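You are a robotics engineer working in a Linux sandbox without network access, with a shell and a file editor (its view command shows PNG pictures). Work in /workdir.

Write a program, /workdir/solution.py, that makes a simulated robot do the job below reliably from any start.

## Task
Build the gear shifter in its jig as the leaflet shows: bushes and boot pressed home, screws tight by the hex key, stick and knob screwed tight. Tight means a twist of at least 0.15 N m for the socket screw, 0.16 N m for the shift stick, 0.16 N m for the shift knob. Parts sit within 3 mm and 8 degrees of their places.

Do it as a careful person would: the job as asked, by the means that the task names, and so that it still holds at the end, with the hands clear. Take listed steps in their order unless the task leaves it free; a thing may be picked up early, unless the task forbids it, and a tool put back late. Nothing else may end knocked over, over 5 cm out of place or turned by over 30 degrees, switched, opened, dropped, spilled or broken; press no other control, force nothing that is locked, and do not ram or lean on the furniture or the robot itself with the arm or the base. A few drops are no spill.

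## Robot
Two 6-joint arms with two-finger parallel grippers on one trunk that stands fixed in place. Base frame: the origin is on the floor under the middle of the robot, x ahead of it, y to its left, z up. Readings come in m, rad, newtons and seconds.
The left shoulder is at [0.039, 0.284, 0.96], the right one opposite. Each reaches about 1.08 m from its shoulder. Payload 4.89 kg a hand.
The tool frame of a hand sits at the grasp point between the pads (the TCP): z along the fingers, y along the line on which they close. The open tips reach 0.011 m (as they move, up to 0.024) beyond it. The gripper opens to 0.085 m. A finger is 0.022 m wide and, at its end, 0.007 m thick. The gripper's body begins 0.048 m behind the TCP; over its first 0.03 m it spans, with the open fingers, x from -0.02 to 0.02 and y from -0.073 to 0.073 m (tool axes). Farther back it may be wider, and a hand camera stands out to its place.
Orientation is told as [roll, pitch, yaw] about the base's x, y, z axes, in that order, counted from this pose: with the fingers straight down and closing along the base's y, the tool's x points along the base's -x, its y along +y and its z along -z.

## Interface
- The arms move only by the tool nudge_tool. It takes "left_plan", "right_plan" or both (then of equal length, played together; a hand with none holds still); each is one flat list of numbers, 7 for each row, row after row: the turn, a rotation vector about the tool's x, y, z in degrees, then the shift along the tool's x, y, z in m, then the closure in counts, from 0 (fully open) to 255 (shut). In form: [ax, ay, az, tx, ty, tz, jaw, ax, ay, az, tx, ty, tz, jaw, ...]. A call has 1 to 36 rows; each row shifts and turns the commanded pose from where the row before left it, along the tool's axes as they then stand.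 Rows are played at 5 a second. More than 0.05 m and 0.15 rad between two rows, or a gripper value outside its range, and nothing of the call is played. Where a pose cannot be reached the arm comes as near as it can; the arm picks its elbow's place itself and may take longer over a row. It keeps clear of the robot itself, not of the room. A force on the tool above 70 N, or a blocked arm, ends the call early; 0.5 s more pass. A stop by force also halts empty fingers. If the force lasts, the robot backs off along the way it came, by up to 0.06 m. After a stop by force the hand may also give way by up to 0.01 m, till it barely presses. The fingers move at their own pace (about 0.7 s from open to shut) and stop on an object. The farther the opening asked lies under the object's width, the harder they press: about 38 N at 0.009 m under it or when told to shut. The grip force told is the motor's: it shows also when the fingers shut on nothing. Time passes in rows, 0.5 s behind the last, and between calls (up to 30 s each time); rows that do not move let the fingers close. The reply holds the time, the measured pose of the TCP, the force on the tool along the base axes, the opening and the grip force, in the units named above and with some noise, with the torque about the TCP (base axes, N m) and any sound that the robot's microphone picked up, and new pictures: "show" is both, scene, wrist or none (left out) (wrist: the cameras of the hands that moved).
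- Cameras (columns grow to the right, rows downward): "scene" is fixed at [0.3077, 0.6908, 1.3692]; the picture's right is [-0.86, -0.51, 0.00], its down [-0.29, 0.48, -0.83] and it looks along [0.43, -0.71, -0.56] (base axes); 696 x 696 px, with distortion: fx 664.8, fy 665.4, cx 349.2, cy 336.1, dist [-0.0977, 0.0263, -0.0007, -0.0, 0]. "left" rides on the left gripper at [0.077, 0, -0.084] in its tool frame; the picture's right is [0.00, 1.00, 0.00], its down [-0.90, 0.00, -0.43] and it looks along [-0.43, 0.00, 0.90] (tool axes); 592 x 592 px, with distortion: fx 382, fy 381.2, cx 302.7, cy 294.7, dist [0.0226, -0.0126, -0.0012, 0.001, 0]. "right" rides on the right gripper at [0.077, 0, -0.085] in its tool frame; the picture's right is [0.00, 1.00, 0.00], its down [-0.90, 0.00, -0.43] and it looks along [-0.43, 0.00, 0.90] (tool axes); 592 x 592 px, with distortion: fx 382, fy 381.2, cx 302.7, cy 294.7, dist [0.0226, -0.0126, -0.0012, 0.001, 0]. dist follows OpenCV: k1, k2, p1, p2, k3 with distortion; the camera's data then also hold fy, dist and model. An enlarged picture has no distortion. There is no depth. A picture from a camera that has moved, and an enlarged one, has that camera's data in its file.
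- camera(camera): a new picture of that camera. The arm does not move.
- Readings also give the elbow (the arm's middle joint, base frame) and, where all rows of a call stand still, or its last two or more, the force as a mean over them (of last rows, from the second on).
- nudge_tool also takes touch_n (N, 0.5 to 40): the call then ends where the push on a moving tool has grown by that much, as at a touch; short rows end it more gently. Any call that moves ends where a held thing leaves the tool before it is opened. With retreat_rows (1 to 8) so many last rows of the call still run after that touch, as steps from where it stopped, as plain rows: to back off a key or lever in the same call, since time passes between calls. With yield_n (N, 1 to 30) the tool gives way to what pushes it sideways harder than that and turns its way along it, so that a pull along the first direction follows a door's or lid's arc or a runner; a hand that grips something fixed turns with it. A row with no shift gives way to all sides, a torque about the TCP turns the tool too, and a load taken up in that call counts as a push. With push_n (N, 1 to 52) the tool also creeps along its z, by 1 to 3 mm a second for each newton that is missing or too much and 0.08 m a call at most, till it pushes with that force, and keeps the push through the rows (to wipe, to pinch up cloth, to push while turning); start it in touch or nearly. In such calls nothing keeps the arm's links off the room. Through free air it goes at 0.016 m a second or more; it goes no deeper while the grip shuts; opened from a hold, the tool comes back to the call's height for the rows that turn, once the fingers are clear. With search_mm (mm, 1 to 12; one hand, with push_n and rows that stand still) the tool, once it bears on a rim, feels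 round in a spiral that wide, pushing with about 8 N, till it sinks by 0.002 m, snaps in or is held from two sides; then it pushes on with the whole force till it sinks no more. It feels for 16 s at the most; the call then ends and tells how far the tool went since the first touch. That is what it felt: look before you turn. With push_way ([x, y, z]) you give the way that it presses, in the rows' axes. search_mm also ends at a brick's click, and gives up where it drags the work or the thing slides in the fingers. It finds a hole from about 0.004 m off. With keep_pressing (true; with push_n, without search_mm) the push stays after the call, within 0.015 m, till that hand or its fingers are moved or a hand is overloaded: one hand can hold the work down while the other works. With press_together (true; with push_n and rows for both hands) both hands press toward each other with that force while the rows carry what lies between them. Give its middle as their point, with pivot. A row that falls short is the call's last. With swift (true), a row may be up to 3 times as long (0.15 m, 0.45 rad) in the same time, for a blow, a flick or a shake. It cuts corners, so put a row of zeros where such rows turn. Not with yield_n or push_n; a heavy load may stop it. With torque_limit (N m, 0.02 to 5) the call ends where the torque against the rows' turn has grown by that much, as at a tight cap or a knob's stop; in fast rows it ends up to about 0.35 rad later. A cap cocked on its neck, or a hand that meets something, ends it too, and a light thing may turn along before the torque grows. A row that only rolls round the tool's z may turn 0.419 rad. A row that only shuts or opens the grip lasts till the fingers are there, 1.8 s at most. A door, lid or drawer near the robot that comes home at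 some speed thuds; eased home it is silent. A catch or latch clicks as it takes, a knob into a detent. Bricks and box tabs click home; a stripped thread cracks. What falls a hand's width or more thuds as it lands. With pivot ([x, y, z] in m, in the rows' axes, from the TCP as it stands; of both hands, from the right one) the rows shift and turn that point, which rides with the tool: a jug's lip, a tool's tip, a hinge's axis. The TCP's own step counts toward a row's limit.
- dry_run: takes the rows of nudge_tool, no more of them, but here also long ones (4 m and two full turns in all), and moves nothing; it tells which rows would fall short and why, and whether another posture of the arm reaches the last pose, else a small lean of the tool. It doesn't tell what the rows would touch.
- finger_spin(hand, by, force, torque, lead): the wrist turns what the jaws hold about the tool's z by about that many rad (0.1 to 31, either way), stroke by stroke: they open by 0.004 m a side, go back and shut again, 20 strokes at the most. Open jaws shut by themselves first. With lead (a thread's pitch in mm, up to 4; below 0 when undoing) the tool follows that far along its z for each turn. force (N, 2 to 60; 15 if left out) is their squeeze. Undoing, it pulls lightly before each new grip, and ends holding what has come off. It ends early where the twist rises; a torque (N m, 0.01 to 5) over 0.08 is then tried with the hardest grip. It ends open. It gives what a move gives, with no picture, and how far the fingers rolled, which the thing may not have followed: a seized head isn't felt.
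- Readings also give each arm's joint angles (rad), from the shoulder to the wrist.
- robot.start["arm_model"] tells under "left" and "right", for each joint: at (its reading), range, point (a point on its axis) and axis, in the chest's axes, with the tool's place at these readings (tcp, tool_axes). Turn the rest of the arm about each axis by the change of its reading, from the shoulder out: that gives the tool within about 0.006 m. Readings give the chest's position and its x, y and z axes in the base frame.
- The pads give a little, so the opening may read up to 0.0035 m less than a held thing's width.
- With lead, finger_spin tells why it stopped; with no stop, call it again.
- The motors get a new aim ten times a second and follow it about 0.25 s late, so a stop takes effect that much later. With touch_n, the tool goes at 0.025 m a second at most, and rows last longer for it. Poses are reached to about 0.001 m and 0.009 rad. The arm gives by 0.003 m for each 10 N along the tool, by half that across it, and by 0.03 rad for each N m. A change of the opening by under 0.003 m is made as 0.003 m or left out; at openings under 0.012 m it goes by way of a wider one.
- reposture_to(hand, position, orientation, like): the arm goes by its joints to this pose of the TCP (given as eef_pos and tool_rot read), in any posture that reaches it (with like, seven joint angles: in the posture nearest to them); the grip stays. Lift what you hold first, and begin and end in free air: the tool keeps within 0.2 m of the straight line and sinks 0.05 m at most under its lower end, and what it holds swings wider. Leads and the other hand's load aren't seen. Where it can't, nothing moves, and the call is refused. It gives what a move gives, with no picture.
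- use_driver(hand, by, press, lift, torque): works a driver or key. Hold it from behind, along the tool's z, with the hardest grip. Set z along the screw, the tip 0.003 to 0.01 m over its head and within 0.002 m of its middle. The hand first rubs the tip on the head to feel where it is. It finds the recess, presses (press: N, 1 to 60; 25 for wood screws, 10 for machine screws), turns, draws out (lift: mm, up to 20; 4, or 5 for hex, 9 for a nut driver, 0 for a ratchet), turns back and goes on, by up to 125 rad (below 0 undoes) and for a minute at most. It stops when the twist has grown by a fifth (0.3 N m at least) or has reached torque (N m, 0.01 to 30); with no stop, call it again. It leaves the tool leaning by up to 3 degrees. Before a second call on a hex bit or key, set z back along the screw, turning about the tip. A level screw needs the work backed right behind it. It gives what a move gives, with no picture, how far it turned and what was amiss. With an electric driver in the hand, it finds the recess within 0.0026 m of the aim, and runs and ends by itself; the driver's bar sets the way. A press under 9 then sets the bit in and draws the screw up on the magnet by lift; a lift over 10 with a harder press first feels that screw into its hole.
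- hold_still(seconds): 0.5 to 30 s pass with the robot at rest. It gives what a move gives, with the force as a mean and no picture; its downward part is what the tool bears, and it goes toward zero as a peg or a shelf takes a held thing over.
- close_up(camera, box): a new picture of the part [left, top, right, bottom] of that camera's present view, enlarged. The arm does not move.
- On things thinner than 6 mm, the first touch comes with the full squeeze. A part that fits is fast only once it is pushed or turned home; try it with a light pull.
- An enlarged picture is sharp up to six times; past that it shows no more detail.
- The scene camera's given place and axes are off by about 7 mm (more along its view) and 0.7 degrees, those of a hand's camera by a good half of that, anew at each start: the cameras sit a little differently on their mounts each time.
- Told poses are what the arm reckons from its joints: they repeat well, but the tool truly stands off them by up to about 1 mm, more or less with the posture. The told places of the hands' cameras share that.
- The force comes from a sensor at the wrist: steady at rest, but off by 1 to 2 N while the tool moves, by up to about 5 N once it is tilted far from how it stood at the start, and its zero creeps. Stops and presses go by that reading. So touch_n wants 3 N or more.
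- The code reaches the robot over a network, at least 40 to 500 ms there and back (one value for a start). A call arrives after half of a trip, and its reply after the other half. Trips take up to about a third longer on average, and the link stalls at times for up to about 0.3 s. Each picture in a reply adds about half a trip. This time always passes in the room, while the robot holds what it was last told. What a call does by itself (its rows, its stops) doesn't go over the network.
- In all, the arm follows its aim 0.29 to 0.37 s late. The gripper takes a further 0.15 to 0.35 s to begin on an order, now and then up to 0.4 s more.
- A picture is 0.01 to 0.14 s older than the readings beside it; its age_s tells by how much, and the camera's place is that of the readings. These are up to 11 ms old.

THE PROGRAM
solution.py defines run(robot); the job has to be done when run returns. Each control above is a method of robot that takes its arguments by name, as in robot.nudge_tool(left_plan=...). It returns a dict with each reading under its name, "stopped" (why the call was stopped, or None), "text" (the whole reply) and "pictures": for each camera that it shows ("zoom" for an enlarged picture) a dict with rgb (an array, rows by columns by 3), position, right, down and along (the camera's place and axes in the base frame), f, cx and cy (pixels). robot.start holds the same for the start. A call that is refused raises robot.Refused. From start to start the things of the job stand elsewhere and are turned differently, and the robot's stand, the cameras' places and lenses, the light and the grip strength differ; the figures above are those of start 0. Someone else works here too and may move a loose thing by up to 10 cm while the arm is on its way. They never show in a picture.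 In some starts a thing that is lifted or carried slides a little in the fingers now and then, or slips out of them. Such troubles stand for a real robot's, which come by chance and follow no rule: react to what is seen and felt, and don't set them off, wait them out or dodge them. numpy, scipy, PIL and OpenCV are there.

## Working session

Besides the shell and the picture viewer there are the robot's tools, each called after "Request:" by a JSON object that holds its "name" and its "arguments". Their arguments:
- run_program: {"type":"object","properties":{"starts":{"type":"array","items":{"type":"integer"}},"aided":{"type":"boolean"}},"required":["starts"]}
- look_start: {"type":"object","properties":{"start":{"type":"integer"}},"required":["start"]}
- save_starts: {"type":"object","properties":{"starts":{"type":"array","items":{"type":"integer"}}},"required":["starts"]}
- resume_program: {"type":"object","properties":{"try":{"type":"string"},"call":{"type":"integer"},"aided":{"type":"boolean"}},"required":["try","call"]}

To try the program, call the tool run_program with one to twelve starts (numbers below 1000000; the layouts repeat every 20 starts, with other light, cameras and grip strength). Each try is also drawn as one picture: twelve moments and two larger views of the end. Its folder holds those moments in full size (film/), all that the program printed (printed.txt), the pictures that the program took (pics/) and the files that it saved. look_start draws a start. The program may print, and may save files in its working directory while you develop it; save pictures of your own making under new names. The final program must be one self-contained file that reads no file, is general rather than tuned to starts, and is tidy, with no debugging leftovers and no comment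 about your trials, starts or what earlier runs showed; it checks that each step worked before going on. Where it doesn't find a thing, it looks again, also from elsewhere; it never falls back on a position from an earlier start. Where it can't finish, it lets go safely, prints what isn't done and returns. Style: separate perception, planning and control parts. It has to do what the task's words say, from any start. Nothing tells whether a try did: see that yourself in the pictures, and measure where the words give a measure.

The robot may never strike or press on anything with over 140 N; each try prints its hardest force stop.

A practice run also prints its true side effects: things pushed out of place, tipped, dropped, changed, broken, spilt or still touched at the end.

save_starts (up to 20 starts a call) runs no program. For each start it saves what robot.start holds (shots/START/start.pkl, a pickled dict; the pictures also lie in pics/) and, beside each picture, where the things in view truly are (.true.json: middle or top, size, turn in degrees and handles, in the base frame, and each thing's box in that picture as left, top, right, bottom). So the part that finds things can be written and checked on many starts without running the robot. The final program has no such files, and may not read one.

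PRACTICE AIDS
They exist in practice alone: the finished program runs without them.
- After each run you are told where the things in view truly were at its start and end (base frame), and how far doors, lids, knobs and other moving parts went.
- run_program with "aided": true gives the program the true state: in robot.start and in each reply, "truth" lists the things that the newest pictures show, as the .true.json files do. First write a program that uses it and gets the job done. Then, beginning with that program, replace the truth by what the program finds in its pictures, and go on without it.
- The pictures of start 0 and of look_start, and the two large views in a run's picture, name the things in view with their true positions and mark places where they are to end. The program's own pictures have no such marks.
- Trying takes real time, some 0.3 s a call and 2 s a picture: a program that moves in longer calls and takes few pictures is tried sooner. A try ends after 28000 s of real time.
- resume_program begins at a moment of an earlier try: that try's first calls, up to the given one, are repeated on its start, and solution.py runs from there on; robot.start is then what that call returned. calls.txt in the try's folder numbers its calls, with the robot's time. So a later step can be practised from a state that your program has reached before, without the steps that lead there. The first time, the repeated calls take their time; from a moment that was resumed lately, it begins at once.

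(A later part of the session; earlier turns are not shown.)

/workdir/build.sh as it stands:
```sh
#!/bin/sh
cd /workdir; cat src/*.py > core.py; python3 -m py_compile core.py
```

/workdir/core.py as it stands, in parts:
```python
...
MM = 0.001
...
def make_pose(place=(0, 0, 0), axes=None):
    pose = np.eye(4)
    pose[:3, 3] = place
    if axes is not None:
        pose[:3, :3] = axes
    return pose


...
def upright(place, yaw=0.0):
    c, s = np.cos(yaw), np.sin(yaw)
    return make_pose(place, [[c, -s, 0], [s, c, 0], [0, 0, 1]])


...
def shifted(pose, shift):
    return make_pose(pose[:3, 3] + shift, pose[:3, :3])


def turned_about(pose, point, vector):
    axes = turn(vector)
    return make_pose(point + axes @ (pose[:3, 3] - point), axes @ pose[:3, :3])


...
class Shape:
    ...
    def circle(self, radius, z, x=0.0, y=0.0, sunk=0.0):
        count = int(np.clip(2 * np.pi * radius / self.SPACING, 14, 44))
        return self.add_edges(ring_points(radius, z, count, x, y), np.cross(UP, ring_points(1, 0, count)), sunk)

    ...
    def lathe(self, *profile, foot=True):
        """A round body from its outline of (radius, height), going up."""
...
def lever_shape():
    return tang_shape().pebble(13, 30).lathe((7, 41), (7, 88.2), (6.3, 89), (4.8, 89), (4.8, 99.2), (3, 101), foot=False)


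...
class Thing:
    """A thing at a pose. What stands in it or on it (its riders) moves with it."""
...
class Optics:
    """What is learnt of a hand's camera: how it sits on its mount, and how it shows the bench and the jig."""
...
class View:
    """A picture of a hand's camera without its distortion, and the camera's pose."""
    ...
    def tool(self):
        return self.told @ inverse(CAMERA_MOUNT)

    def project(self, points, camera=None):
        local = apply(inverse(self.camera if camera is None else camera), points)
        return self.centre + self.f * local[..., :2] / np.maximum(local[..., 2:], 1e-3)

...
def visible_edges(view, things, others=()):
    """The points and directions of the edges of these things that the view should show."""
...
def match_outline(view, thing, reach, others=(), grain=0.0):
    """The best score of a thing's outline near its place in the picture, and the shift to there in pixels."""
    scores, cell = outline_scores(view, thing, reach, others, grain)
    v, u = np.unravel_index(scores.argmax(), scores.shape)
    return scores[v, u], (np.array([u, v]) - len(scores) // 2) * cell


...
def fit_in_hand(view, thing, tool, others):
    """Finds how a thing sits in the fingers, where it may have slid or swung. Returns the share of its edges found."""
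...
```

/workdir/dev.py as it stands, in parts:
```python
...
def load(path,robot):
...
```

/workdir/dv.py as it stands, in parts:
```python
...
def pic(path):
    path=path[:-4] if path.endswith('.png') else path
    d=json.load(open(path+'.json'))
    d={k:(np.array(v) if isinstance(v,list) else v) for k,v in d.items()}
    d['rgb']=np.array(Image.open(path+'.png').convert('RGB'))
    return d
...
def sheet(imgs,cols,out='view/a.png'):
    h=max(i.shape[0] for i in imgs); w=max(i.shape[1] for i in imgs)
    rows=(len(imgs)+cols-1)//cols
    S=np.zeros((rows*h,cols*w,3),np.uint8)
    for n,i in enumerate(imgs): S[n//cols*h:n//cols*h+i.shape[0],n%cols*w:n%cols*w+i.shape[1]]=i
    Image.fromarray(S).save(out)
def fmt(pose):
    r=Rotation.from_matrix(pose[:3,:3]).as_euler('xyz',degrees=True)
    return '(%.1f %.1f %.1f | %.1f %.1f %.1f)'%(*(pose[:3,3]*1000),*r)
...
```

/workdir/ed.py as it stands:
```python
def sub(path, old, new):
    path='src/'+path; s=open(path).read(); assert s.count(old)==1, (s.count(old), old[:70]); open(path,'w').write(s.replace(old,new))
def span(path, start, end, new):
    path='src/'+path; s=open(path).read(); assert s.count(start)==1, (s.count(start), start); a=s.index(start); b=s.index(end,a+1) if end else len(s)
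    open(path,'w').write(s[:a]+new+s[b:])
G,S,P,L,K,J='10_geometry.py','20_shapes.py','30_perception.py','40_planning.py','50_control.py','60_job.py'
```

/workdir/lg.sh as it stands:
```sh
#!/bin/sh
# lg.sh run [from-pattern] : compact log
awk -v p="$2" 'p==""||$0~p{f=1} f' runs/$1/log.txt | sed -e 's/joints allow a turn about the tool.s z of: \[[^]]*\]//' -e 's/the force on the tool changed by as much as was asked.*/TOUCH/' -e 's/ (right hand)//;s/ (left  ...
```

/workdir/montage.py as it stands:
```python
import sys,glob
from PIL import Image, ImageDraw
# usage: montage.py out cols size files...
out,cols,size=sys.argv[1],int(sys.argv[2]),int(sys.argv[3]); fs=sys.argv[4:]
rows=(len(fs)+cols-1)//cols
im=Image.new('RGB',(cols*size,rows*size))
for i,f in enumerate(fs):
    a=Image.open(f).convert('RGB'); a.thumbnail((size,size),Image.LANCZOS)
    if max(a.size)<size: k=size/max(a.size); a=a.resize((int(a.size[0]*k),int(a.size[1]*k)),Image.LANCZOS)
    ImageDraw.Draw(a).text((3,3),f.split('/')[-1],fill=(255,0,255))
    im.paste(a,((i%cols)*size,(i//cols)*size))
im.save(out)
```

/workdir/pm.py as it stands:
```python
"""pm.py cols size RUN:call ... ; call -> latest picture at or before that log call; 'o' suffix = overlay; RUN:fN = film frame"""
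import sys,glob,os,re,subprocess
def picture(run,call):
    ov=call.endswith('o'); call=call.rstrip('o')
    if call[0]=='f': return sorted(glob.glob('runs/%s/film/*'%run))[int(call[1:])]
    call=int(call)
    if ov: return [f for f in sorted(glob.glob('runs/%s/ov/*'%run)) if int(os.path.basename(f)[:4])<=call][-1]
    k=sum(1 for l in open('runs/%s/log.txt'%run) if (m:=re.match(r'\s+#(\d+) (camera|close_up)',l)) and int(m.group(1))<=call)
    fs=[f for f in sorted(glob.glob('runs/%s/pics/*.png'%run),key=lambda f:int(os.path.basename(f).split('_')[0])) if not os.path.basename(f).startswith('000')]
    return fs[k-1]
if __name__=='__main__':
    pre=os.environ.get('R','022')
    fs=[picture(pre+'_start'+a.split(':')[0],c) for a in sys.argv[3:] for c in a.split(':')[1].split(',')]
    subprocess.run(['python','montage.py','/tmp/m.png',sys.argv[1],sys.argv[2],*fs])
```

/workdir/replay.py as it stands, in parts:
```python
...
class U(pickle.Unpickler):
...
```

```bash
cd /workdir && grep "== saved" runs/023_start57/log.txt | awk '{print $3,$(NF-9),$(NF-7),$(NF-5),$(NF-4),$NF}' | tr '\n' ';'; echo; for s in 40 43 47 51 53 56 57 59; do grep "== saved" runs/023_start$s/log.txt | tail -1 | cut -d'}' -f2; done; grep -c "close_up\|camera" runs/023_start57/log.txt; nproc; sed -n 110,200p src/30_perception.py; sed -n 451,470p src/30_perception.py
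```

```text
s01 call t cpu 32 18:06;s02 call t cpu 34 18:06;s03 call t cpu 36 18:07;s04 call t cpu 38 18:08;s05 call t cpu 40 18:09;s06 call t cpu 42 18:11;s07 call t cpu 43 18:12;s08 call t cpu 45 18:13;s09 call t cpu 47 18:14;s10 call t cpu 48 18:14;s11 call t cpu 49 18:15;s12 call t cpu 50 18:16;s13 call t cpu 53 18:26;s14 call t cpu 57 18:34;s15 call t cpu 60 18:45;s16 call t cpu 64 19:03;s17 call t cpu 65 19:10;s18 call t cpu 66 19:15;s19 call t cpu 67 19:19;s20 call t cpu 67 19:23;s21 call t cpu 68 19:24;s22 call t cpu 69 19:26;s23 call t cpu 72 19:36;s24 call t cpu 75 19:52;
 at call 840 t 2258 cpu 85 rss 297 clock 19:57
 at call 881 t 2379 cpu 86 rss 297 clock 20:10
 at call 934 t 2247 cpu 88 rss 298 clock 19:57
 at call 854 t 2059 cpu 81 rss 301 clock 20:00
 at call 951 t 2398 cpu 133 rss 299 clock 20:05
 at call 868 t 2036 cpu 81 rss 300 clock 19:58
 at call 795 t 1999 cpu 75 rss 298 clock 19:52
 at call 839 t 1976 cpu 79 rss 297 clock 19:53
92
2
        return self.on_plane(np.stack(np.meshgrid(*map(np.arange, self.size)), -1), BENCH_HEIGHT)[..., :2].astype(np.float32)

    @property
    def on_bench(self):
        """A mask of the pixels that show the work area and not the fingers."""
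        inside = ((self.spots > (self.optics.near_edge, WORK_AREA[0][1])) & (self.spots < WORK_AREA[1])).all(2)
        return inside & (widened(self.cover(self.tool, self.fingers), 9) == 0)

    def hues(self):
        """The picture in the terms of PAINTS. The bench is the commonest grey in a camera's first such picture."""
        tones = np.log(cv2.GaussianBlur(self.rgb.astype(np.float32), (0, 0), 0.7) + 4)
        hues = np.dstack([tones[..., 0] - tones[..., 1], tones[..., 2] - tones[..., 1], tones[..., 1]])
        greys = hues[self.on_bench & (np.abs(hues[..., :2]) < (0.3, 0.45)).all(2) & (self.rgb[..., 1] > 70)]
        if self.optics.grey is None:
            self.optics.grey = np.median(greys if len(greys) else hues.reshape(-1, 3), axis=0)
        wide = self.f < 0.75 * self.size[0] and len(greys) > 0.4 * self.size.prod()
        return hues - (np.median(greys, axis=0) if wide else self.optics.grey)

    def painted(self, paint):
        """For each pixel, how much it looks like this paint, from 0 to 1."""
        if paint not in self.fields:
            hue, leeway = np.float32(PAINTS[paint])
            self.fields[paint] = np.exp(-0.25 * (np.square(np.square((self.hues - hue) / leeway))).sum(2))
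        return self.fields[paint]

    def focused(self, paint, free):
        """This view with its edges weakened, but for those beside free pixels of this paint."""
        beside = widened(np.minimum(2 * self.painted(paint), 1) * free, int(2 + self.f / 400))
        view = copy.copy(self)
        view.fields, view.focus = {}, np.float32(0.3 + 0.7 * beside)
        return view


def widened(mask, pixels):
    return cv2.dilate(mask, cv2.getStructuringElement(cv2.MORPH_ELLIPSE, (2 * pixels + 1,) * 2))


def screened(points, eye, pose, solids, growth):
    """For each point, whether one of the solids at this pose lies between it and the eye."""
    points, eye = apply(inverse(pose), points), apply(inverse(pose), eye)
    return np.any([solid.hides(points, eye, growth) for solid in solids], axis=0)


def visible_edges(view, things, others=()):
    """The points and directions of the edges of these things that the view should show."""
    eye, points, tangents, probes = view.camera[:3, 3], [], [], []
    for thing in things:
        rows = thing.shape.outline(apply(inverse(thing.pose), eye))
        points.append(apply(thing.pose, rows[:, :3]))
        tangents.append(rows[:, 3:6] @ thing.pose[:3, :3].T)
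        probes.append(points[-1] + rows[:, 6:] * thing.pose[:3, 2])
    points, tangents, probes = np.vstack(points), np.vstack(tangents), np.vstack(probes)
    seen = np.flatnonzero(view.shows(view.project(points)))
    for thing in [*things, *(other for other in others if other not in things)]:
        seen = seen[~screened(probes[seen], eye, thing.pose, thing.shape.solids, -0.3 * MM)]
    seen = seen[~screened(probes[seen], eye, view.tool, view.fingers, 1 * MM)]
    return points[seen], tangents[seen]


def edge_normals(view, points, tangents):
    pixels = view.project(points)
    return pixels, unit(view.project(points + 0.1 * MM * tangents) - pixels)[:, ::-1] * (-1, 1)


def outline_scores(view, thing, reach, others, grain):
    """Slides a thing's outline over the picture. Returns a square map of the scores, and its cells' size in pixels."""
    points, tangents = visible_edges(view, thing.family(), others)
    if len(points) < 20:
        return np.zeros((1, 1)), 1
    every = len(points) // 300 + 1
    pixels, normals = edge_normals(view, points[::every], tangents[::every])
    size = view.pixel_size(thing.middle)
    shrink = int(np.clip(max(grain, reach / 30) / size, 1, 8))
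    field, span = view.edge_field(shrink), int(np.clip(reach / size / shrink, 1, 60))
    field = np.pad(field, span + 1)
    total = np.zeros((2 * span + 1, 2 * span + 1), np.complex64)
    weights = ((normals[:, 0] - 1j * normals[:, 1]) ** 2).astype(np.complex64)
    for (u, v), weight in zip(((pixels + 0.5) / shrink + 0.5).round().astype(int), weights):
        total += weight * field[v:v + 2 * span + 1, u:u + 2 * span + 1]
    return total.real / (len(pixels) + 15), shrink


def match_outline(view, thing, reach, others=(), grain=0.0):
    """The best score of a thing's outline near its place in the picture, and the shift to there in pixels."""
    scores, cell = outline_scores(view, thing, reach, others, grain)
    v, u = np.unravel_index(scores.argmax(), scores.shape)
    return scores[v, u], (np.array([u, v]) - len(scores) // 2) * cell


def search(view, thing, poses, reach, others=(), grain=0.0, level=True):
def fit_tang(views, lever, others):
    """Turns the lever about its own axis until its tang agrees with the views."""
    tang = Thing("tang", lever.pose)

    def score(pose):
        lever.pose = tang.pose = pose
        return sum(match_outline(view, tang, 0.5 * MM, [lever, *others])[0] for view in views)

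    lever.pose = max([lever.pose @ upright((0, 0, 0), angle) for angle in np.arange(0, 180, 4) * DEG], key=score)
    refine(views, lever, (0.3, 0.3, 0.3, 0.5, 0.5, 3), others, lever.pose[:3, :3], (2, 1.5, 1))


def fit_knob_axis(views, knob):
    """Turns the knob about its middle: the fine lines of its pattern are at its top, the blot of its hole at its foot."""
    (radius, centre, _), = knob.shape.pebbles
    middle, votes = apply(knob.pose, centre), -MM * UP
    for view in views:
        pixel, grey = view.pixel_size(middle), view.rgb[..., 1].astype(np.float32)
        rows, columns = np.nonzero(view.cover(knob.pose, knob.shape.solids))
        rays, eye = unit(view.rays(np.column_stack([columns, rows]))), (view.camera[:3, 3] - middle) / radius
```

```bash
cd /workdir && cat > t60.py <<'EOF'
"""in-hand lever fit at given calls"""
from dv import *
import sys,re
from replay import U
def setup(run,call,pk):
    job,_,_=U(open(f'runs/{run}/{pk}.pkl','rb')).load()
    fs=[f for f in sorted(glob.glob('runs/%s/pics/*.png'%run),key=lambda f:int(os.path.basename(f).split('_')[0])) if not os.path.basename(f).startswith('000')]
    k=0
    for l in open(f'runs/{run}/log.txt'):
        if m:=re.match(r'\s+#(\d+) (camera|close_up) (\w+)',l):
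            if int(m[1])==call: side=m[3]; break
            k+=1
    o=Optics(); o.__dict__.update(job.arms[side].optics.__dict__)
    return View(pic(fs[k]),o,0.014),job
def pose(x,y,z,a,b,c): return make_pose(np.array([x,y,z])*MM,Rotation.from_euler('xyz',[a,b,c],degrees=True).as_matrix())
if __name__=='__main__':
    v,job=setup('023_start53',143,'s07')
    imgs=[]
    for p in [pose(828.0,9.8,797.0,0.5,-0.6,89.4),pose(827.5,5.5,797.0,0.9,2.9,89.5)]:
        t=Thing('lever',p)
        im=cv2.resize(v.rgb,None,fx=2,fy=2,interpolation=cv2.INTER_CUBIC)
        P,_=visible_edges(v,[t],())
        for u,w in (v.project(P)+.5)*2: cv2.circle(im,(int(u),int(w)),1,(255,0,255),-1)
        H=im.shape[0]; imgs.append(im[int(H*.18):int(H*.8),int(H*.3):int(H*.7)])
    print(v.size,v.f,fmt(v.camera))
    sheet(imgs,2,'/tmp/m.png')
EOF
python t60.py
```

```text
[592 592] 970.4 (840.7 56.4 994.9 | -152.3 -0.1 161.3)
```

View /tmp/m.png

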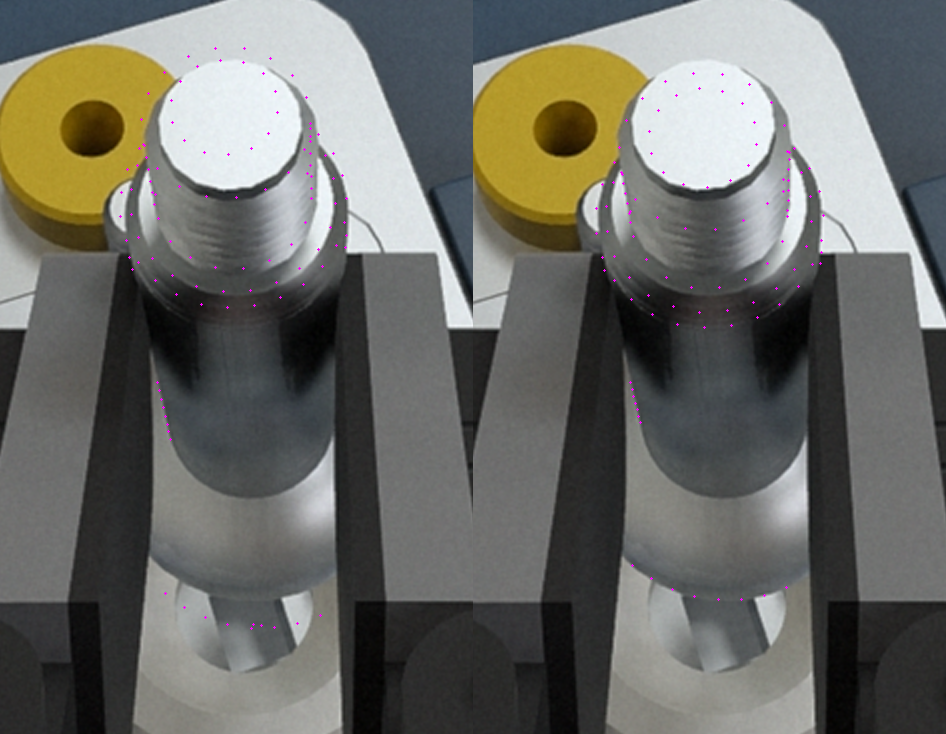

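```bash
cd /workdir && W=420 ./lg.sh 023_start53 "#145 " | head -9 | sed 's/{.*}//' ; W=420 ./lg.sh 023_start53 "#151 " | head -1 | sed 's/.*g4.//'; echo; for r in 020_start33 020_start35; do W=200 ./lg.sh $r | grep -n "plan lever\|fit lever\|lower lever\|work_in lever" | tail -9; done; W=200 ./lg.sh 023_start53 | grep -n "plan lever\|fit lever\|lower lever\|work_in lever\|resting lever" | tail -8; grep -n "def fit_resting" -A48 src/30_perception.py
```

```text
 #145 t373.3 L 14r j249  -> [837.6 32.1 859.7] [-1. 54.4 71.3] F[-1.6 2.6 1. ] T[-0.16 -0.21 0.39] o14.0 g42 stopped in row 10: TOUCH
 > lower lever 16.9
 #146 t374.4 L 2r j249  -> [832.5 32.3 859.9] [-1.8 54.1 82.5] F[-1.5 2.2 2. ] T[-0.23 -0.23 0.33] o14.0 g42 
 #147 t376.1 L 4r j249  -> [841.3 28.9 860. ] [-1.7 53.6 58.5] F[-1.7 2.6 1.5] T[-0.03 -0.21 0.31] o14.0 g42 
 #148 t377.1 L 6r j249  -> [841.7 30.1 859.8] [-1.5 53.8 61.9] F[-2.2 2.5 -1.2] T[-0.09 -0.18 0.34] o14.0 g42 stopped in row 3: the torque grew by the amount asked; the commanded pose is now the measured one
 #149 t378.1 L 8r j249  -> [841.6 27.9 860. ] [-1.5 53.6 57.9] F[-1.8 1.8 0.6] T[-0.05 -0.24 0.34] o14.0 g42 left hand out of reach, approached as far as the arm can: row 1 (row 1: joint 3 at its end (1 is at the shoulder); short by 0.001 m and 0.052 rad)
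 #150 t379.0 L 4r j249  -> [841.5 28.1 860. ] [-1.5 53.7 57.9] F[-1.6 1.7 0.7] T[-0.1 -0.2 0.33] o14.0 g42 left hand out of reach, approached as far as the arm can: row 1 (row 1: joint 3 at its end (1 is at the shoulder); short by 0.004 m and 0.14 rad)
 #151 t396.4 L 5r j249  -> [841.8 30.7 857. ] [-1.2 54.2 60.1] F[-3. 2.4 7.7] T[-0.22 0.1 0.23] o13.6 g42 left hand out of reach, approached as far as the arm can: row 5 (row 5: joint 3 at its end (1 is at the shoulder); short by 0.0 m and 0.0 rad) | the left tool went since the first touch: [0.0003, 0.0024, -0.0027]
 #152 t398.0 L 7r j249  -> [842.9 33.1 857. ] [-1.5 54.7 59.5] F[-2. 2. 3.4] T[-0.09 -0.07 0.26] o13.6 g41 stopped in row 5: TOUCH
 left hand out of reach, approached as far as the arm can: row 5 (row 5: joint 3 at its end (1 is at the shoulder); short by 0.0 m and 0.0 rad) | the left tool went since the first touch: [0.0003, 0.0024, -0.0027]

104: plan lever left 4.6 w14 gap6.0 [0. -42. 0.]
244: plan lever left 4.6 w14 gap6.0 [0. -42. 0.]
245: plan lever left 4.6 w14 gap6.0 [0. -42. 0.]
248: fit lever 0.68 (769.7 400.4 756.0 | -98.8 -42.9 96.3) moved [0.09 0.04 -0.35]
249: plan lever left 4.6 w14 gap6.0 [0. -42. 0.]
256: fit lever 0.51 (829.9 9.7 796.6 | 0.0 0.2 -90.1) moved [0.27 -0.06 0.01]
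257: fit lever 0.55 (836.3 15.8 799.4 | 4.5 4.6 -89.9) moved [-0.06 0.24 0.09]
261: > lower lever 1.7
269: > work_in lever 0.3
314: fit lever 0.67 (767.0 275.0 755.9 | 101.7 -57.0 -99.8) moved [-0.21 -0.04 0.09]
315: fit lever 0.67 (766.9 274.9 755.9 | 101.6 -57.0 -99.8) moved [-0.03 0.02 0.01]
317: plan lever right 4.9 w14 gap6.0 [-13. -42. 8.]
318: plan lever right 4.9 w14 gap6.0 [-13. -42. 8.]
322: fit lever 0.61 (767.8 275.7 755.5 | 101.5 -57.0 -99.8) moved [1.09 0.04 -0.35]
323: plan lever right 4.9 w14 gap6.0 [-13. -42. 8.]
330: fit lever 0.41 (829.6 9.7 796.4 | 0.2 -0.2 90.1) moved [0.3 0.01 -0.44]
331: fit lever 0.39 (824.5 16.2 794.8 | 3.3 -4.5 90.0) moved [0.24 0.56 -0.18]
335: > lower lever 0.8
387: fit lever 0.30 (635.5 3.0 765.7 | -105.7 -28.0 10.6) moved [-0.04 -0.09 0.05]
388: > fit_resting lever 0.63 mid [628.4 60.7 751.1] tilt 96
389: plan lever left 4.3 w14 gap6.0 [-0. 48. -75.]
390: plan lever left 4.3 w14 gap6.0 [-0. 48. -75.]
393: fit lever 0.65 (615.8 109.2 755.9 | 97.1 25.4 17.6) moved [0.05 -0.04 -0.86]
400: fit lever 0.59 (831.4 9.5 798.1 | 0.6 0.7 90.0) moved [1.51 0.7 -0.42]
401: fit lever 0.60 (833.1 10.1 797.8 | -1.5 -0.2 89.9) moved [0.24 0.34 0.05]
405: > lower lever 0.6
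362:def fit_resting(views, thing, others):
363-    """Finds where and how a thing rests, from near views and its rough place. Returns how sure that is, from 0 to 1."""
364-    known, paint, fits = [other for other in others if other is not thing], thing.shape.paint, []
365-    focused = [view.focused(paint, foreign(view, known, paint)) for view in views]
366-    ground = ground_under(known, thing.middle, 0.25)
367-    for thing.pose in fit_fallen(focused, thing, 16 * MM, ground, thorough=True):
368-        slack, pixel = FALLEN_SLACK, views[0].pixel_size(thing.middle)
369-        if tilt_of(thing.pose) < 6 * DEG and abs(thing.pose[2, 3] - BENCH_HEIGHT) < 4 * MM:
370-            thing.pose, slack = upright((*thing.middle[:2], BENCH_HEIGHT), yaw_of(thing.pose)), RESTING_SLACK
371-        refine(views, thing, slack, others, spreads=np.geomspace(max(0.8 * MM / pixel, 1.5), 1.5, 3))
372-        if thing.kind == "lever":
373-            fit_tang(views, thing, others)
374-        support = refine(views, thing, (0.3,) * 6, others, spreads=(1.5, 1))
375-        sunk = -ground.gaps(apply(thing.pose, thing.shape.body), -2 * MM).min()
376-        if 0 < sunk < 3.5 * MM:    # its shadow makes it seem lower than it is
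377-            thing.pose = shifted(thing.pose, sunk * UP)
378-        sureness = support * np.mean([paint_share(view, thing) for view in views])
379-        edges = sum(len(visible_edges(view, [thing], others)[0]) for view in views)
380-        fits.append((sureness * edges ** 0.25, (sureness, thing.pose)))
381-    sureness, thing.pose = best_first(fits)[0]
382-    if thing.kind == "knob":
383-        fit_knob_axis(views, thing)
384-    if thing.kind == "pin" and thing.fallen and thing.pose[0, 2] > 0:    # its ends are alike; the near one is the handier top
385-        thing.pose = turned_about(thing.pose, thing.middle, np.pi * thing.pose[:3, 0])
386-    return sureness
387-
388-
389-def calibrated(views, jig, others):
390-    """The correction of a camera's pose under which all its views of the jig agree. Leaves the jig there."""
391-    level = upright((*jig.pose[:2, 3], BENCH_HEIGHT + JIG_HEIGHT), yaw_of(jig.pose))
392-    seen = []
393-    for view in views:
394-        jig.pose = level
395-        home_in(view, jig, 20 * MM, 4 * DEG, others)
396-        support = refine([view], jig, (5, 5, 5, 1, 1, 1), others, spreads=(10, 6, 4, 2.5, 1.5, 1))
397-        if support > 0.3:
398-            seen.append((view, inverse(view.camera) @ jig.pose))
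399-    if len(seen) < 3:
400-        raise Trouble("the jig can't be made out")
401-    marks = box_corners((-40, 40), (-30, 30), (-20, 0)) * MM
402-
403-    def poses(x):
404-        return make_pose(x[:3] * MM, turn(x[3:6] * DEG)), level @ make_pose(x[6:9] * MM, turn(x[9:] * DEG))
405-
406-    def misses(x):
407-        correction, pose = poses(x)
408-        gaps = [apply(view.told @ correction @ local, marks) - apply(pose, marks) for view, local in seen]
409-        return np.append(np.ravel(gaps) / (0.5 * MM), x / (3, 3, 5, 0.6, 0.6, 0.6, 50, 50, 0.8, 0.1, 0.1, 10))
410-
```

```bash
cd /workdir && cat > dr.py <<'EOF'
import re,sys,glob
for d in sorted(glob.glob('runs/%s_start*'%sys.argv[1])):
    L=open(d+'/log.txt').read().split('\n'); out=[]; cur=None; key=False
    for l in L:
        if '> dip_key set' in l: key=True; dep=l.split()[4]; lean=l.split()[6]
        if '> wind' in l and key: cur=[0,l.split()[5]]
        elif cur and 'touch_n' in l:
            if 'stopped in' in l: cur[0]+=1
            else: out.append('%d(%s,%s)'%(cur[0],cur[1][1:],dep)); cur=None; key=False
        elif cur and 'sticks' in l: out.append('STUCK'); cur=None; key=False
    if out: print(d[-2:],lean,' '.join(out))
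EOF
python dr.py 023
```

```text
40 -22.2 0(.16,1.2) 0(.39,4.6) 0(.03,1.1) 0(.02,4.0) 0(.02,4.9) 0(.33,4.9) 0(.02,1.3) 0(.01,4.5) 0(.44,4.4) 0(.01,2.0) 0(.39,4.9) 0(.27,6.7)
43 -34.5 STUCK 0(.41,1.6) 4(.00,1.6) 0(.38,1.3) 0(.00,1.4) 0(.56,1.2) 0(.04,1.1) 0(.35,4.5) 0(.28,7.0)
47 -23.9 0(.02,0.9) 0(.36,4.1) 0(.03,1.5) 0(.02,4.6) 0(.05,4.5) 0(.11,4.6) 0(.65,1.4) 0(.01,1.3) 0(.39,5.0) 0(.02,4.8) 0(.01,4.6) 0(.22,4.3) 0(.39,1.9) 0(.27,6.5)
51 -23.1 0(.00,1.7) 0(.02,4.8) 0(.01,4.2) 0(.39,4.6) 0(.11,1.1) 0(.34,1.0) 0(.40,1.4) 0(.01,4.9) 0(.00,4.6) 0(.01,4.0) 0(.40,5.1) 0(.26,6.9)
53 -24.3 0(.01,2.0) 0(.03,5.0) 0(.00,4.1) 0(.02,4.5) 0(.00,4.6) 0(.04,4.4) 0(.02,4.8) 0(.00,4.9) 0(.01,4.1) 0(.01,4.7) 0(.41,4.9) 0(.33,1.8) 0(.37,2.0) 0(.01,1.0) 0(.42,4.8) 0(.27,6.0)
56 -22.9 0(.00,1.4) 0(.36,4.7) 0(.00,1.1) 0(.62,1.2) 0(.01,1.5) 0(.03,4.7) 0(.40,4.2) 0(.03,1.1) 0(.44,4.3) 0(.35,6.5)
57 -22.2 0(.04,0.6) 0(.38,4.3) 0(.38,4.8) 0(.01,1.4) 0(.40,4.7) 0(.00,0.9) 0(.37,4.3) 0(.26,6.7)
59 -21.4 0(.36,4.5) 0(.38,2.1) 0(.50,0.8) 0(.35,1.2) 0(.50,1.3) 0(.02,1.3) 0(.03,4.4) 0(.02,4.6) 0(.02,4.2) 0(.35,5.2) 0(.27,7.4)
```

```bash
cd /workdir && sed -n 60,210p src/20_shapes.py
```

```text
        count = int(np.clip(2 * np.pi * radius / self.SPACING, 14, 44))
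        return self.add_edges(ring_points(radius, z, count, x, y), np.cross(UP, ring_points(1, 0, count)), sunk)

    def line(self, start, end, sunk=0.0):
        start, way = np.array(start, float), np.subtract(end, start)
        count = int(np.clip(np.linalg.norm(way) / self.SPACING, 6, 20))
        share = (np.arange(count)[:, None] + 0.5) / count
        return self.add_edges(start + share * way, np.tile(unit(way), (count, 1)), sunk)

    def rectangle(self, half_x, half_y, z, corner, x=0.0, y=0.0, sunk=0.0):
        for side in (-1, 1):
            self.line((x - half_x + corner, y + side * half_y, z), (x + half_x - corner, y + side * half_y, z), sunk)
            self.line((x + side * half_x, y - half_y + corner, z), (x + side * half_x, y + half_y - corner, z), sunk)
        return self

    def hexagon(self, flats, z, sunk=0.0):
        corners = ring_points(flats / np.sqrt(3), z, 6)
        for start, end in zip(corners, np.roll(corners, 1, axis=0)):
            self.line(start, end, sunk)
        return self

    def hex_bar(self, flats, length):
        corners = ring_points(flats / np.sqrt(3), 0, 6)
        self.solids.append(Solid(np.vstack([corners, corners + length * UP])))
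        self.bare += 1
        for corner in corners:
            self.line(corner + UP, corner + 25 * UP).line(corner + 25 * UP, corner + length * UP)
        return self.hexagon(flats, 0)

    def hole(self, radius, z, x=0.0, y=0.0, chamfer=1.0):
        self.circle(radius + chamfer, z, x, y)
        return self.circle(radius, z - chamfer, x, y, sunk=chamfer) if chamfer else self

    def slab(self, half_x, half_y, low, high, corner, x=0.0, y=0.0, chamfer=0.0, foot=True):
        arcs = ring_points(corner, 0, 12)
        plan = arcs + np.sign(arcs) * [half_x - corner, half_y - corner, 0] + [x, y, 0]
        self.solids.append(Solid(np.vstack([plan + low * UP, plan + high * UP])))
        self.rectangle(half_x, half_y, high - chamfer, corner, x, y)
        if chamfer:
            self.rectangle(half_x - chamfer, half_y - chamfer, high, corner, x, y)
        return self.rectangle(half_x, half_y, low, corner, x, y) if foot else self

    def lathe(self, *profile, foot=True):
        """A round body from its outline of (radius, height), going up."""
        for radius, z in profile[0 if foot else 1:]:
            self.circle(radius, z)
        for (r0, z0), (r1, z1) in zip(profile, profile[1:]):
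            if z1 - z0 > 2:
                self.cones.append(np.array([r0, z0, r1, z1]) * MM)
            if z1 > z0:
                self.solids.append(Solid(np.vstack([ring_points(r0, z0, 16), ring_points(r1, z1, 16)])))
        return self

    def pebble(self, radius, z, core=(0, 0, 0)):
        """A ball, or with a core a box with rounded edges."""
        self.pebbles.append((radius * MM, z * MM * UP, np.array(core) * MM))
        skin = np.vstack([ring_points(np.cos(a), np.sin(a), 12) for a in np.linspace(-1.3, 1.3, 6)])
        self.solids.append(Solid(skin * radius + np.sign(skin) * core + z * UP))
        return self

    def six_holes(self, z, screw_radius, chamfer=1.0):
        for x, y in PIN_PLACES:
            self.hole(4.2, z, x, y, chamfer)
        for x, y in SCREW_PLACES:
            self.hole(screw_radius, z, x, y, chamfer)
        return self

    def corners(self):
        return np.vstack([solid.corners for solid in self.solids])

    def middle(self):
        return (self.corners.min(0) + self.corners.max(0)) / 2

    def blot(self):
        """The middle and the width of the part that has the paint."""
        corners = np.vstack([solid.corners for solid in self.solids[self.bare:]])
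        return (corners.min(0) + corners.max(0)) / 2, np.sort(np.ptp(corners, axis=0))[1:].prod() ** 0.5

    def body(self):
        """Points all along its sides."""
        ends = [np.split(solid.corners, 2) for solid in self.solids]
        points = np.vstack([np.linspace(low, high, int(np.abs(high - low).max() / (7 * MM)) + 2).reshape(-1, 3) for low, high in ends])
        return np.unique(points.round(5), axis=0)

    def height(self):
        return self.corners[:, 2].max()

    def spread(self):
        return np.linalg.norm((self.corners - self.middle)[:, :2], axis=1).max()

    def holds(self, points, growth):
        """Whether any of the points lies in it, when it is grown by so much."""
        return any((points @ solid.planes[:, :3].T + solid.planes[:, 3]).max(1).min() < growth for solid in self.solids)

    def resting(self, axes):
        """The pose with these axes in which it touches a plane, with its middle over the origin."""
        foot = -axes @ self.middle
        foot[2] = -(self.corners @ axes.T)[:, 2].min()
        return make_pose(foot, axes)

    @property
    def lying_tilt(self):
        """The tilt in degrees at which it lies on its side, or None."""
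        return next((tilt for tilt in self.tilts if tilt < 180), None)

    @property
    def rests(self):
        """The poses in which it can rest on a plane; the first is upright."""
        return [self.resting(turn([tilt * DEG, 0, 0])) for tilt in (0, *self.tilts)]

    def outline(self, eye):
        """The fixed edges and the silhouettes as they are from the eye, in the thing's axes."""
        rows = [self.edges]
        for r0, z0, r1, z1 in self.cones:
            cosine = (r0 + (eye[2] - z0) * (r1 - r0) / (z1 - z0)) / max(np.hypot(eye[0], eye[1]), 1e-9)
            share = np.linspace(0.1, 0.9, int(np.clip((z1 - z0) / (self.SPACING * MM), 3, 20)))[:, None]
            for side in (-1, 1) if abs(cosine) < 1 else ():
                angle = np.arctan2(eye[1], eye[0]) + side * np.arccos(cosine)
                out = np.array([np.cos(angle), np.sin(angle), 0])
                way = out * (r1 - r0) + UP * (z1 - z0)
                rows.append(np.hstack([out * r0 + UP * z0 + share * way, 0 * share + unit(way), 0 * share]))
        for radius, middle, core in self.pebbles:
            sight = unit(eye - middle)
            across = unit(np.cross(sight, [1, 0.01, 0.02]))
            out = ring_points(1, 0, 40)[:, :2] @ [across, np.cross(sight, across)]
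            centres = middle + np.sign(out) * core
            sights = eye - centres
            sine = radius / np.linalg.norm(sights, axis=1, keepdims=True)
            sights = unit(sights)
            out = unit(out - sights * (out * sights).sum(1, keepdims=True))
            rim = centres + radius * (out * np.sqrt(1 - sine ** 2) + sights * sine)
            rows.append(np.hstack([rim, np.cross(out, sights), 0 * sine]))
            share = np.linspace(0.05, 0.95, 20)[:, None]
            for start, way in zip(rim, np.roll(rim, -1, axis=0) - rim):
                if np.linalg.norm(way) > 20 * MM:
                    rows.append(np.hstack([start + share * way, 0 * share + unit(way), 0 * share]))
        return np.vstack(rows)


PIN_PLACES = ((-32, 0), (32, 0))
SCREW_PLACES = ((-32, -17), (32, 17), (-32, 17), (32, -17))
BUSH_PLACES = ((-66, 0), (66, 0))
BENCH_HEIGHT = 0.74
JIG_HEIGHT = 41.5 * MM    # from the bench to the top of the base, which is the jig's origin
KEY_HANDLE_HEIGHT = 132 * MM
```

```bash
cd /workdir && W=150 ./lg.sh 023_start43 "saved s17" | grep -v "fit \|close_up" | sed -n 9,42p | sed "s/{'touch_n': \([0-9.]\{3\}\)[0-9]*}/t\1/; s/o18.0 g4.//"
```

```text
 #585 t1573.0 R 9r j237 t3.5 -> [896.5 -22.8 965.7] [0.2 -34.5 79.9] F[-1.6 -1.9 0.1] T[0.19 -0.18 -0.08]  
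 #586 t1574.5 R 2r j237 -> [897.3 -24. 965.7] [0.2 -34.5 79.8] F[-1.7 -1.8 0.1] T[0.17 -0.18 -0.1 ]  
 #587 t1575.9 R 2r j237 -> [896.3 -22.8 965.3] [0.2 -34.5 79.9] F[-1.3 -1.4 0.3] T[0.12 -0.14 -0.07]  
 #588 t1577.4 R 2r j237 -> [897.1 -23.5 966. ] [0.2 -34.5 79.8] F[-1.6 -1.6 -0.2] T[0.18 -0.17 -0.1 ]  
 #589 t1579.7 R 9r j237 t3.5 -> [896.8 -22.9 962.4] [0.3 -34.6 79.8] F[-1.4 -1.2 1.4] T[0.24 -0.07 -0.05]  stopped in row 7: TOUC
 > dip_key set depth 1.6 lean -34.7 tips at 108.2
 #590 t1584.2 R 17r j237 {'push_n': 3.959490085167623, 'torque_limit': 0.15, way} -> [895.1 -20.9 960.3] [0. -34.9 -42.6] F[-0.1 2.2 2.1] T[-0.3 0.11 
 > wind turned 122 twist 0.00 zero [0.16 2.63 0.55 -0.2 0.15 -0.06]
 #591 t1586.2 R 8r j237 t6.5 -> [896.2 -21.4 960.6] [0. -34.4 -42.5] F[-1. 2.9 -1.3] T[-0.2 0.13 -0.09]  stopped in 
 #592 t1587.9 R 3r j237 -> [895.2 -21.6 959.4] [0.3 -34.8 -40.8] F[-0.3 2.7 1.4] T[-0.19 0.06 -0.13]  
 #593 t1589.5 R 3r j237 -> [895.2 -21.4 959.3] [0.2 -34.8 -42.3] F[-0.3 2.6 1.3] T[-0.25 0.07 -0.12]  
 #594 t1591.2 R 3r j237 -> [895.4 -21.2 959.3] [0.1 -34.8 -43.3] F[-0.4 2.7 1.1] T[-0.28 0.08 -0.07]  
 #595 t1593.2 R 9r j237 t5.6 -> [895.7 -21.4 959.4] [0.1 -34.7 -43.3] F[-1.3 2.9 -0.5] T[-0.23 0.17 -0.07]  stopped
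 #596 t1594.9 R 3r j237 -> [895.2 -20.9 959.5] [0.3 -35. -47.3] F[-1.1 3. 3.9] T[-0.2 0.28 -0.08]  
 #597 t1597.0 R 8r j237 t7.8 -> [895.5 -21.2 959.6] [0.3 -34.8 -47.4] F[-1.7 3.3 -1.9] T[-0.19 0.3 -0.1 ]  stopped 
 #598 t1598.7 R 3r j237 -> [894.8 -20.9 958.7] [0.3 -35.1 -41.7] F[0.1 2.4 1. ] T[-0.17 0.13 -0.15]  
 #599 t1600.3 R 3r j237 -> [894.7 -20.7 958.7] [0.3 -35.2 -43. ] F[-0.2 2.8 1.7] T[-0.22 0.05 -0.15]  
 #600 t1602.0 R 3r j237 -> [894.8 -20.7 958.7] [0.3 -35.1 -44.5] F[0. 2.9 0.9] T[-0.28 0.1 -0.18]  
 #601 t1603.7 R 3r j237 -> [894.9 -20.7 958.7] [0.3 -35.1 -46.1] F[-0.1 2.8 0.8] T[-0.22 0.12 -0.15]  
 #602 t1605.4 R 3r j237 -> [895. -20.5 958.7] [0.2 -35.1 -47.4] F[-0.1 3. 1.6] T[-0.3 0.09 -0.08]  
 #603 t1607.5 R 9r j237 t6.3 -> [895.3 -20.8 958.8] [0.2 -34.9 -47.5] F[-0.8 3.6 -0.8] T[-0.28 0.17 -0.13]  stopped
 #604 t1609.3 R 4r j237 -> [893.7 -20.6 958.9] [0.9 -35.2 -53.4] F[-0.1 3.1 4. ] T[-0.14 0.12 0. ]  
 #605 t1611.0 R 3r j237 -> [894.1 -20.8 958.7] [1. -35.3 -52.1] F[0.3 2.6 5.3] T[-0.26 0.1 -0.13]  
 #606 t1612.6 R 3r j237 -> [894. -20.6 958.7] [0.8 -35.3 -53.3] F[1.6 2.6 3.6] T[-0.29 0.08 -0.09]  
 #607 t1615.6 R 9r j237 t8.5 -> [893.3 -22.2 966.4] [0.7 -35.2 -53.2] F[-0.1 2.7 0.1] T[-0.24 0.05 -0.14]  
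 > run_down screw turned 122 left 0.3
 #608 t1621.8 R 23r j237 -> [897.2 -22.9 989.7] [0.4 -34.4 80.1] F[-1.3 -1.8 0.1] T[0.17 -0.13 -0.06]  
 #610 t1624.4 R 4r j237 -> [897.9 -22.6 976.4] [0.4 -34.4 80.1] F[-1. -2.2 0.1] T[0.21 -0.1 -0.02]  
 #611 t1627.2 R 9r j237 t3.5 -> [896.8 -23.1 965.2] [0.4 -34.4 80.1] F[-0.6 -1.9 0.1] T[0.2 -0.05 0.01]  
 #612 t1628.7 R 2r j237 -> [897.7 -23.3 964.9] [0.4 -34.4 80.1] F[-0.5 -2. 0.1] T[0.18 -0.03 0.02]  
 #613 t1631.0 R 9r j237 t3.5 -> [897.8 -22.9 962.2] [0.5 -34.5 80.1] F[-1.3 -1.5 1.2] T[0.28 -0.1 -0.05]  stopped in row 7: TOUCH
 > dip_key set depth 1.3 lean -34.6 tips at 108.3
 #614 t1633.0 R 17r j237 {'push_n': 3.972262794263187, 'torque_limit': 0.15, way} -> [897.3 -23.4 959.5] [0.6 -34.6 52.3] F[-0.9 -1. 0.9] T[0.03 -0.03
 #615 t1634.9 R 4r j237 -> [897.2 -23.2 960.8] [0.4 -34.6 49.1] F[-1.1 -0.9 0.7] T[0.09 -0.03 0.02]  
```

```bash
cd /workdir && cat > e10.py <<'EOF'
from ed import *
sub(S,"lathe((7, 41), (7, 88.2), (6.3, 89), (4.8, 89), (4.8, 99.2), (3, 101), foot=False)","lathe((7, 41), (7, 88.2), (6.3, 89), (4.8, 89), (4.8, 100.2), (4.05, 101))")
EOF
python e10.py && ./build.sh; grep -B3 "fit lever" runs/023_start53/log.txt | grep close_up | tail -2; for s in 40 43 45 47 48 49 51 56 57 59; do W=120 ./lg.sh 023_start$s "saved s07" | grep -B7 -m1 "lower lever" | grep "close_up\|fit lever" | tr '\n' ' '; W=120 ./lg.sh 023_start$s "saved s07" | grep -m1 "plan lever"; done;  R=023 python pm.py 4 420 53:233o,233
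```

```text
  #227 close_up left
  #233 close_up left
 #131 close_up right  fit lever 0.66 (831.1 59.6 798.8 | -0.4 -0.2 90.3) moved [-0.32 0.03 -0.06]  plan lever right 0.4 w14 gap6.0 [0. -12. 18.]
 #126 close_up left  fit lever 0.67 (880.6 10.7 797.6 | 0.1 -0.4 90.2) moved [0.6 -0. -0.23]  plan lever left 2.9 w14 gap6.0 [-0. -36. -29.]
 #127 close_up right  fit lever 0.65 (829.9 60.5 799.1 | -0.6 -0.3 89.4) moved [-0.23 -0.17 0.26]  fit lever 0.65 (829.9 60.5 799.1 | -0.6 -0.3 89.4) moved [-0.23 -0.17 0.26]  plan lever right 0.4 w14 gap6.0 [0. -12. -2.]
 #127 close_up right  fit lever 0.67 (829.3 61.5 798.9 | -0.1 -0.4 89.9) moved [-0.01 0.12 0.32]  plan lever right 0.4 w14 gap6.0 [0. -12. -40.]
 #125 close_up right  fit lever 0.64 (830.3 -39.8 798.1 | -0.0 -0.3 90.5) moved [-0.13 -0.23 0.37]  fit lever 0.64 (830.3 -39.8 798.1 | -0.0 -0.3 90.5) moved [-0.13 -0.23 0.37]  plan lever right 0.3 w14 gap6.0 [-0. -0. -28.]
 #124 close_up left  fit lever 0.68 (830.4 -44.6 796.9 | 0.3 -0.6 -90.2) moved [0.11 -0.57 -0.35]  plan lever left 0.9 w14 gap6.0 [0. -18. -16.]
 #124 close_up left  fit lever 0.58 (830.2 60.1 797.3 | 0.0 -0.0 -89.5) moved [-0.03 -0.13 0.1 ]  fit lever 0.58 (830.2 60.1 797.3 | 0.0 0.0 -89.5) moved [0.11 0.03 0.2 ]  plan lever left 0.2 w14 gap6.0 [-0. -6. -56.]
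 #125 close_up right  fit lever 0.67 (881.6 -40.1 797.6 | 1.2 0.4 -89.8) moved [-0.04 0.03 -0.45]  plan lever right 1.5 w14 gap6.0 [-0. -24. 32.]
 #127 close_up right  fit lever 0.61 (829.1 9.5 799.7 | -0.0 0.3 89.9) moved [-0.01 -0. 0.08]  fit lever 0.61 (829.1 9.5 799.7 | -0.0 0.3 89.9) moved [-0.01 -0. 0.08]  plan lever right 0.3 w14 gap6.0 [0. -6. 38.]
 #124 close_up left  fit lever 0.56 (828.7 8.9 797.3 | -0.2 0.4 89.7) moved [0.05 0.03 0.26]  fit lever 0.56 (828.7 8.9 797.3 | -0.2 0.4 89.7) moved [-0.08 0.04 0.14]  plan lever left 0.2 w14 gap6.0 [0. -6. -31.]
```

```bash
cd /workdir && cat > t61.py <<'EOF'
"""in-hand lever fit: recovery from wrong holds, and roll scores"""
from t60 import *
cases=[(53,233,(833.1,10.1,797.8,-1.5,-0.2,89.9)),(53,143,(828.0,9.8,797.0,0.5,-0.6,89.4)),(43,126,(880.6,10.7,797.6,0.1,-0.4,90.2)),(56,125,(881.6,-40.1,797.6,1.2,0.4,-89.8)),(49,124,(830.4,-44.6,796.9,0.3,-0.6,-90.2)),(57,127,(829.1,9.5,799.7,0,0.3,89.9))]
imgs=[]
for s,call,p in cases:
    v,job=setup('023_start%d'%s,call,'s07')
    jig=Thing('jig',v.optics.jig_pose); others=[jig]
    p=pose(*p); t=Thing('lever',p); tool=v.tool
    sup=fit_in_hand(v,t,tool,others); ref=t.pose
    print(s,call,'%.2f'%sup,fmt(ref))
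    row=[]
    for sw,sl in ((2,0),(-2,0),(4,0),(-4,0),(0,2),(0,-2),(3,3)):
        t.pose=shifted(turned_about(ref,tool[:3,3],tool[:3,1]*sw*DEG),sl*MM*UP)
        sup=fit_in_hand(v,t,tool,others); d=(t.pose-ref)[:3,3]/MM
        row.append('%.2f:%.1f,%.1f'%(sup,np.hypot(*d[:2]),d[2]))
    print('   ',' '.join(row))
    tang=Thing('tang',ref); row=[]
    for a in range(-32,33,4):
        t.pose=tang.pose=ref@upright((0,0,0),a*DEG)
        row.append('%.2f'%match_outline(v,tang,0.5*MM,[t,*others])[0])
    print('    roll',' '.join(row))
    t.pose=ref
    im=cv2.resize(v.rgb,None,fx=1,fy=1,interpolation=cv2.INTER_CUBIC)
    P,_=visible_edges(v,[t],())
    for u,w in v.project(P): cv2.circle(im,(int(round(u)),int(round(w))),1,(255,0,255),-1)
    imgs.append(im[:,146:446])
sheet(imgs[:5],5,'/tmp/m.png')
EOF
python t61.py
```

```text
53 233 0.61 (832.2 9.6 798.3 | -0.9 0.4 89.9)
    0.60:0.5,0.0 0.62:0.2,0.1 0.60:1.3,-0.0 0.63:0.3,0.1 0.55:1.1,0.7 0.57:0.8,-0.1 0.58:1.3,0.8
    roll 0.16 0.21 0.22 0.25 0.27 0.32 0.34 0.38 0.40 0.39 0.31 0.25 0.22 0.21 0.17 0.20 0.20
53 143 0.58 (827.6 5.7 797.6 | 0.8 2.8 89.4)
    0.58:0.0,0.2 0.59:0.1,-0.6 0.58:0.1,-0.3 0.58:0.1,-0.4 0.54:0.2,1.4 0.58:0.2,-1.7 0.59:0.1,-0.4
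    roll 0.00 0.00 0.00 0.00 0.00 0.00 0.00 0.00 0.00 0.00 0.00 0.00 0.00 0.00 0.00 0.00 0.00
43 126 0.65 (881.1 10.5 797.2 | -0.1 -0.5 90.2)
    0.66:0.3,0.2 0.64:0.2,-0.2 0.66:1.1,0.4 0.64:0.2,-0.2 0.68:1.2,0.7 0.56:1.8,-1.6 0.64:2.5,1.7
    roll 0.15 0.10 0.11 0.10 0.16 0.25 0.37 0.46 0.54 0.49 0.43 0.35 0.29 0.29 0.25 0.19 0.14
56 125 0.75 (881.7 -40.4 797.2 | 0.7 0.0 -89.8)
    0.75:0.1,-0.0 0.77:0.1,-0.2 0.77:0.0,-0.1 0.67:0.5,-0.5 0.69:1.6,1.6 0.61:1.3,-1.5 0.76:0.0,-0.1
    roll 0.12 0.16 0.18 0.22 0.27 0.27 0.32 0.44 0.53 0.47 0.34 0.28 0.20 0.18 0.13 0.09 0.05
49 124 0.74 (830.5 -44.6 796.8 | 0.3 -0.3 -90.2)
    0.73:0.1,0.1 0.74:0.1,-0.3 0.74:0.0,-0.2 0.73:0.2,-0.4 0.66:1.7,1.6 0.64:1.2,-1.3 0.75:0.0,-0.1
    roll -0.02 -0.03 -0.03 -0.01 0.00 0.13 0.31 0.45 0.52 0.55 0.46 0.17 0.17 0.11 0.09 0.05 0.01
57 127 0.68 (829.5 9.5 799.4 | -0.5 0.4 90.0)
    0.67:0.1,0.2 0.68:0.1,-0.3 0.68:0.0,-0.1 0.68:0.0,-0.0 0.67:0.0,0.1 0.67:0.2,-0.7 0.67:0.0,-0.0
    roll 0.04 0.07 0.11 0.12 0.19 0.31 0.38 0.45 0.48 0.45 0.39 0.32 0.17 0.12 0.12 0.03 -0.03
```

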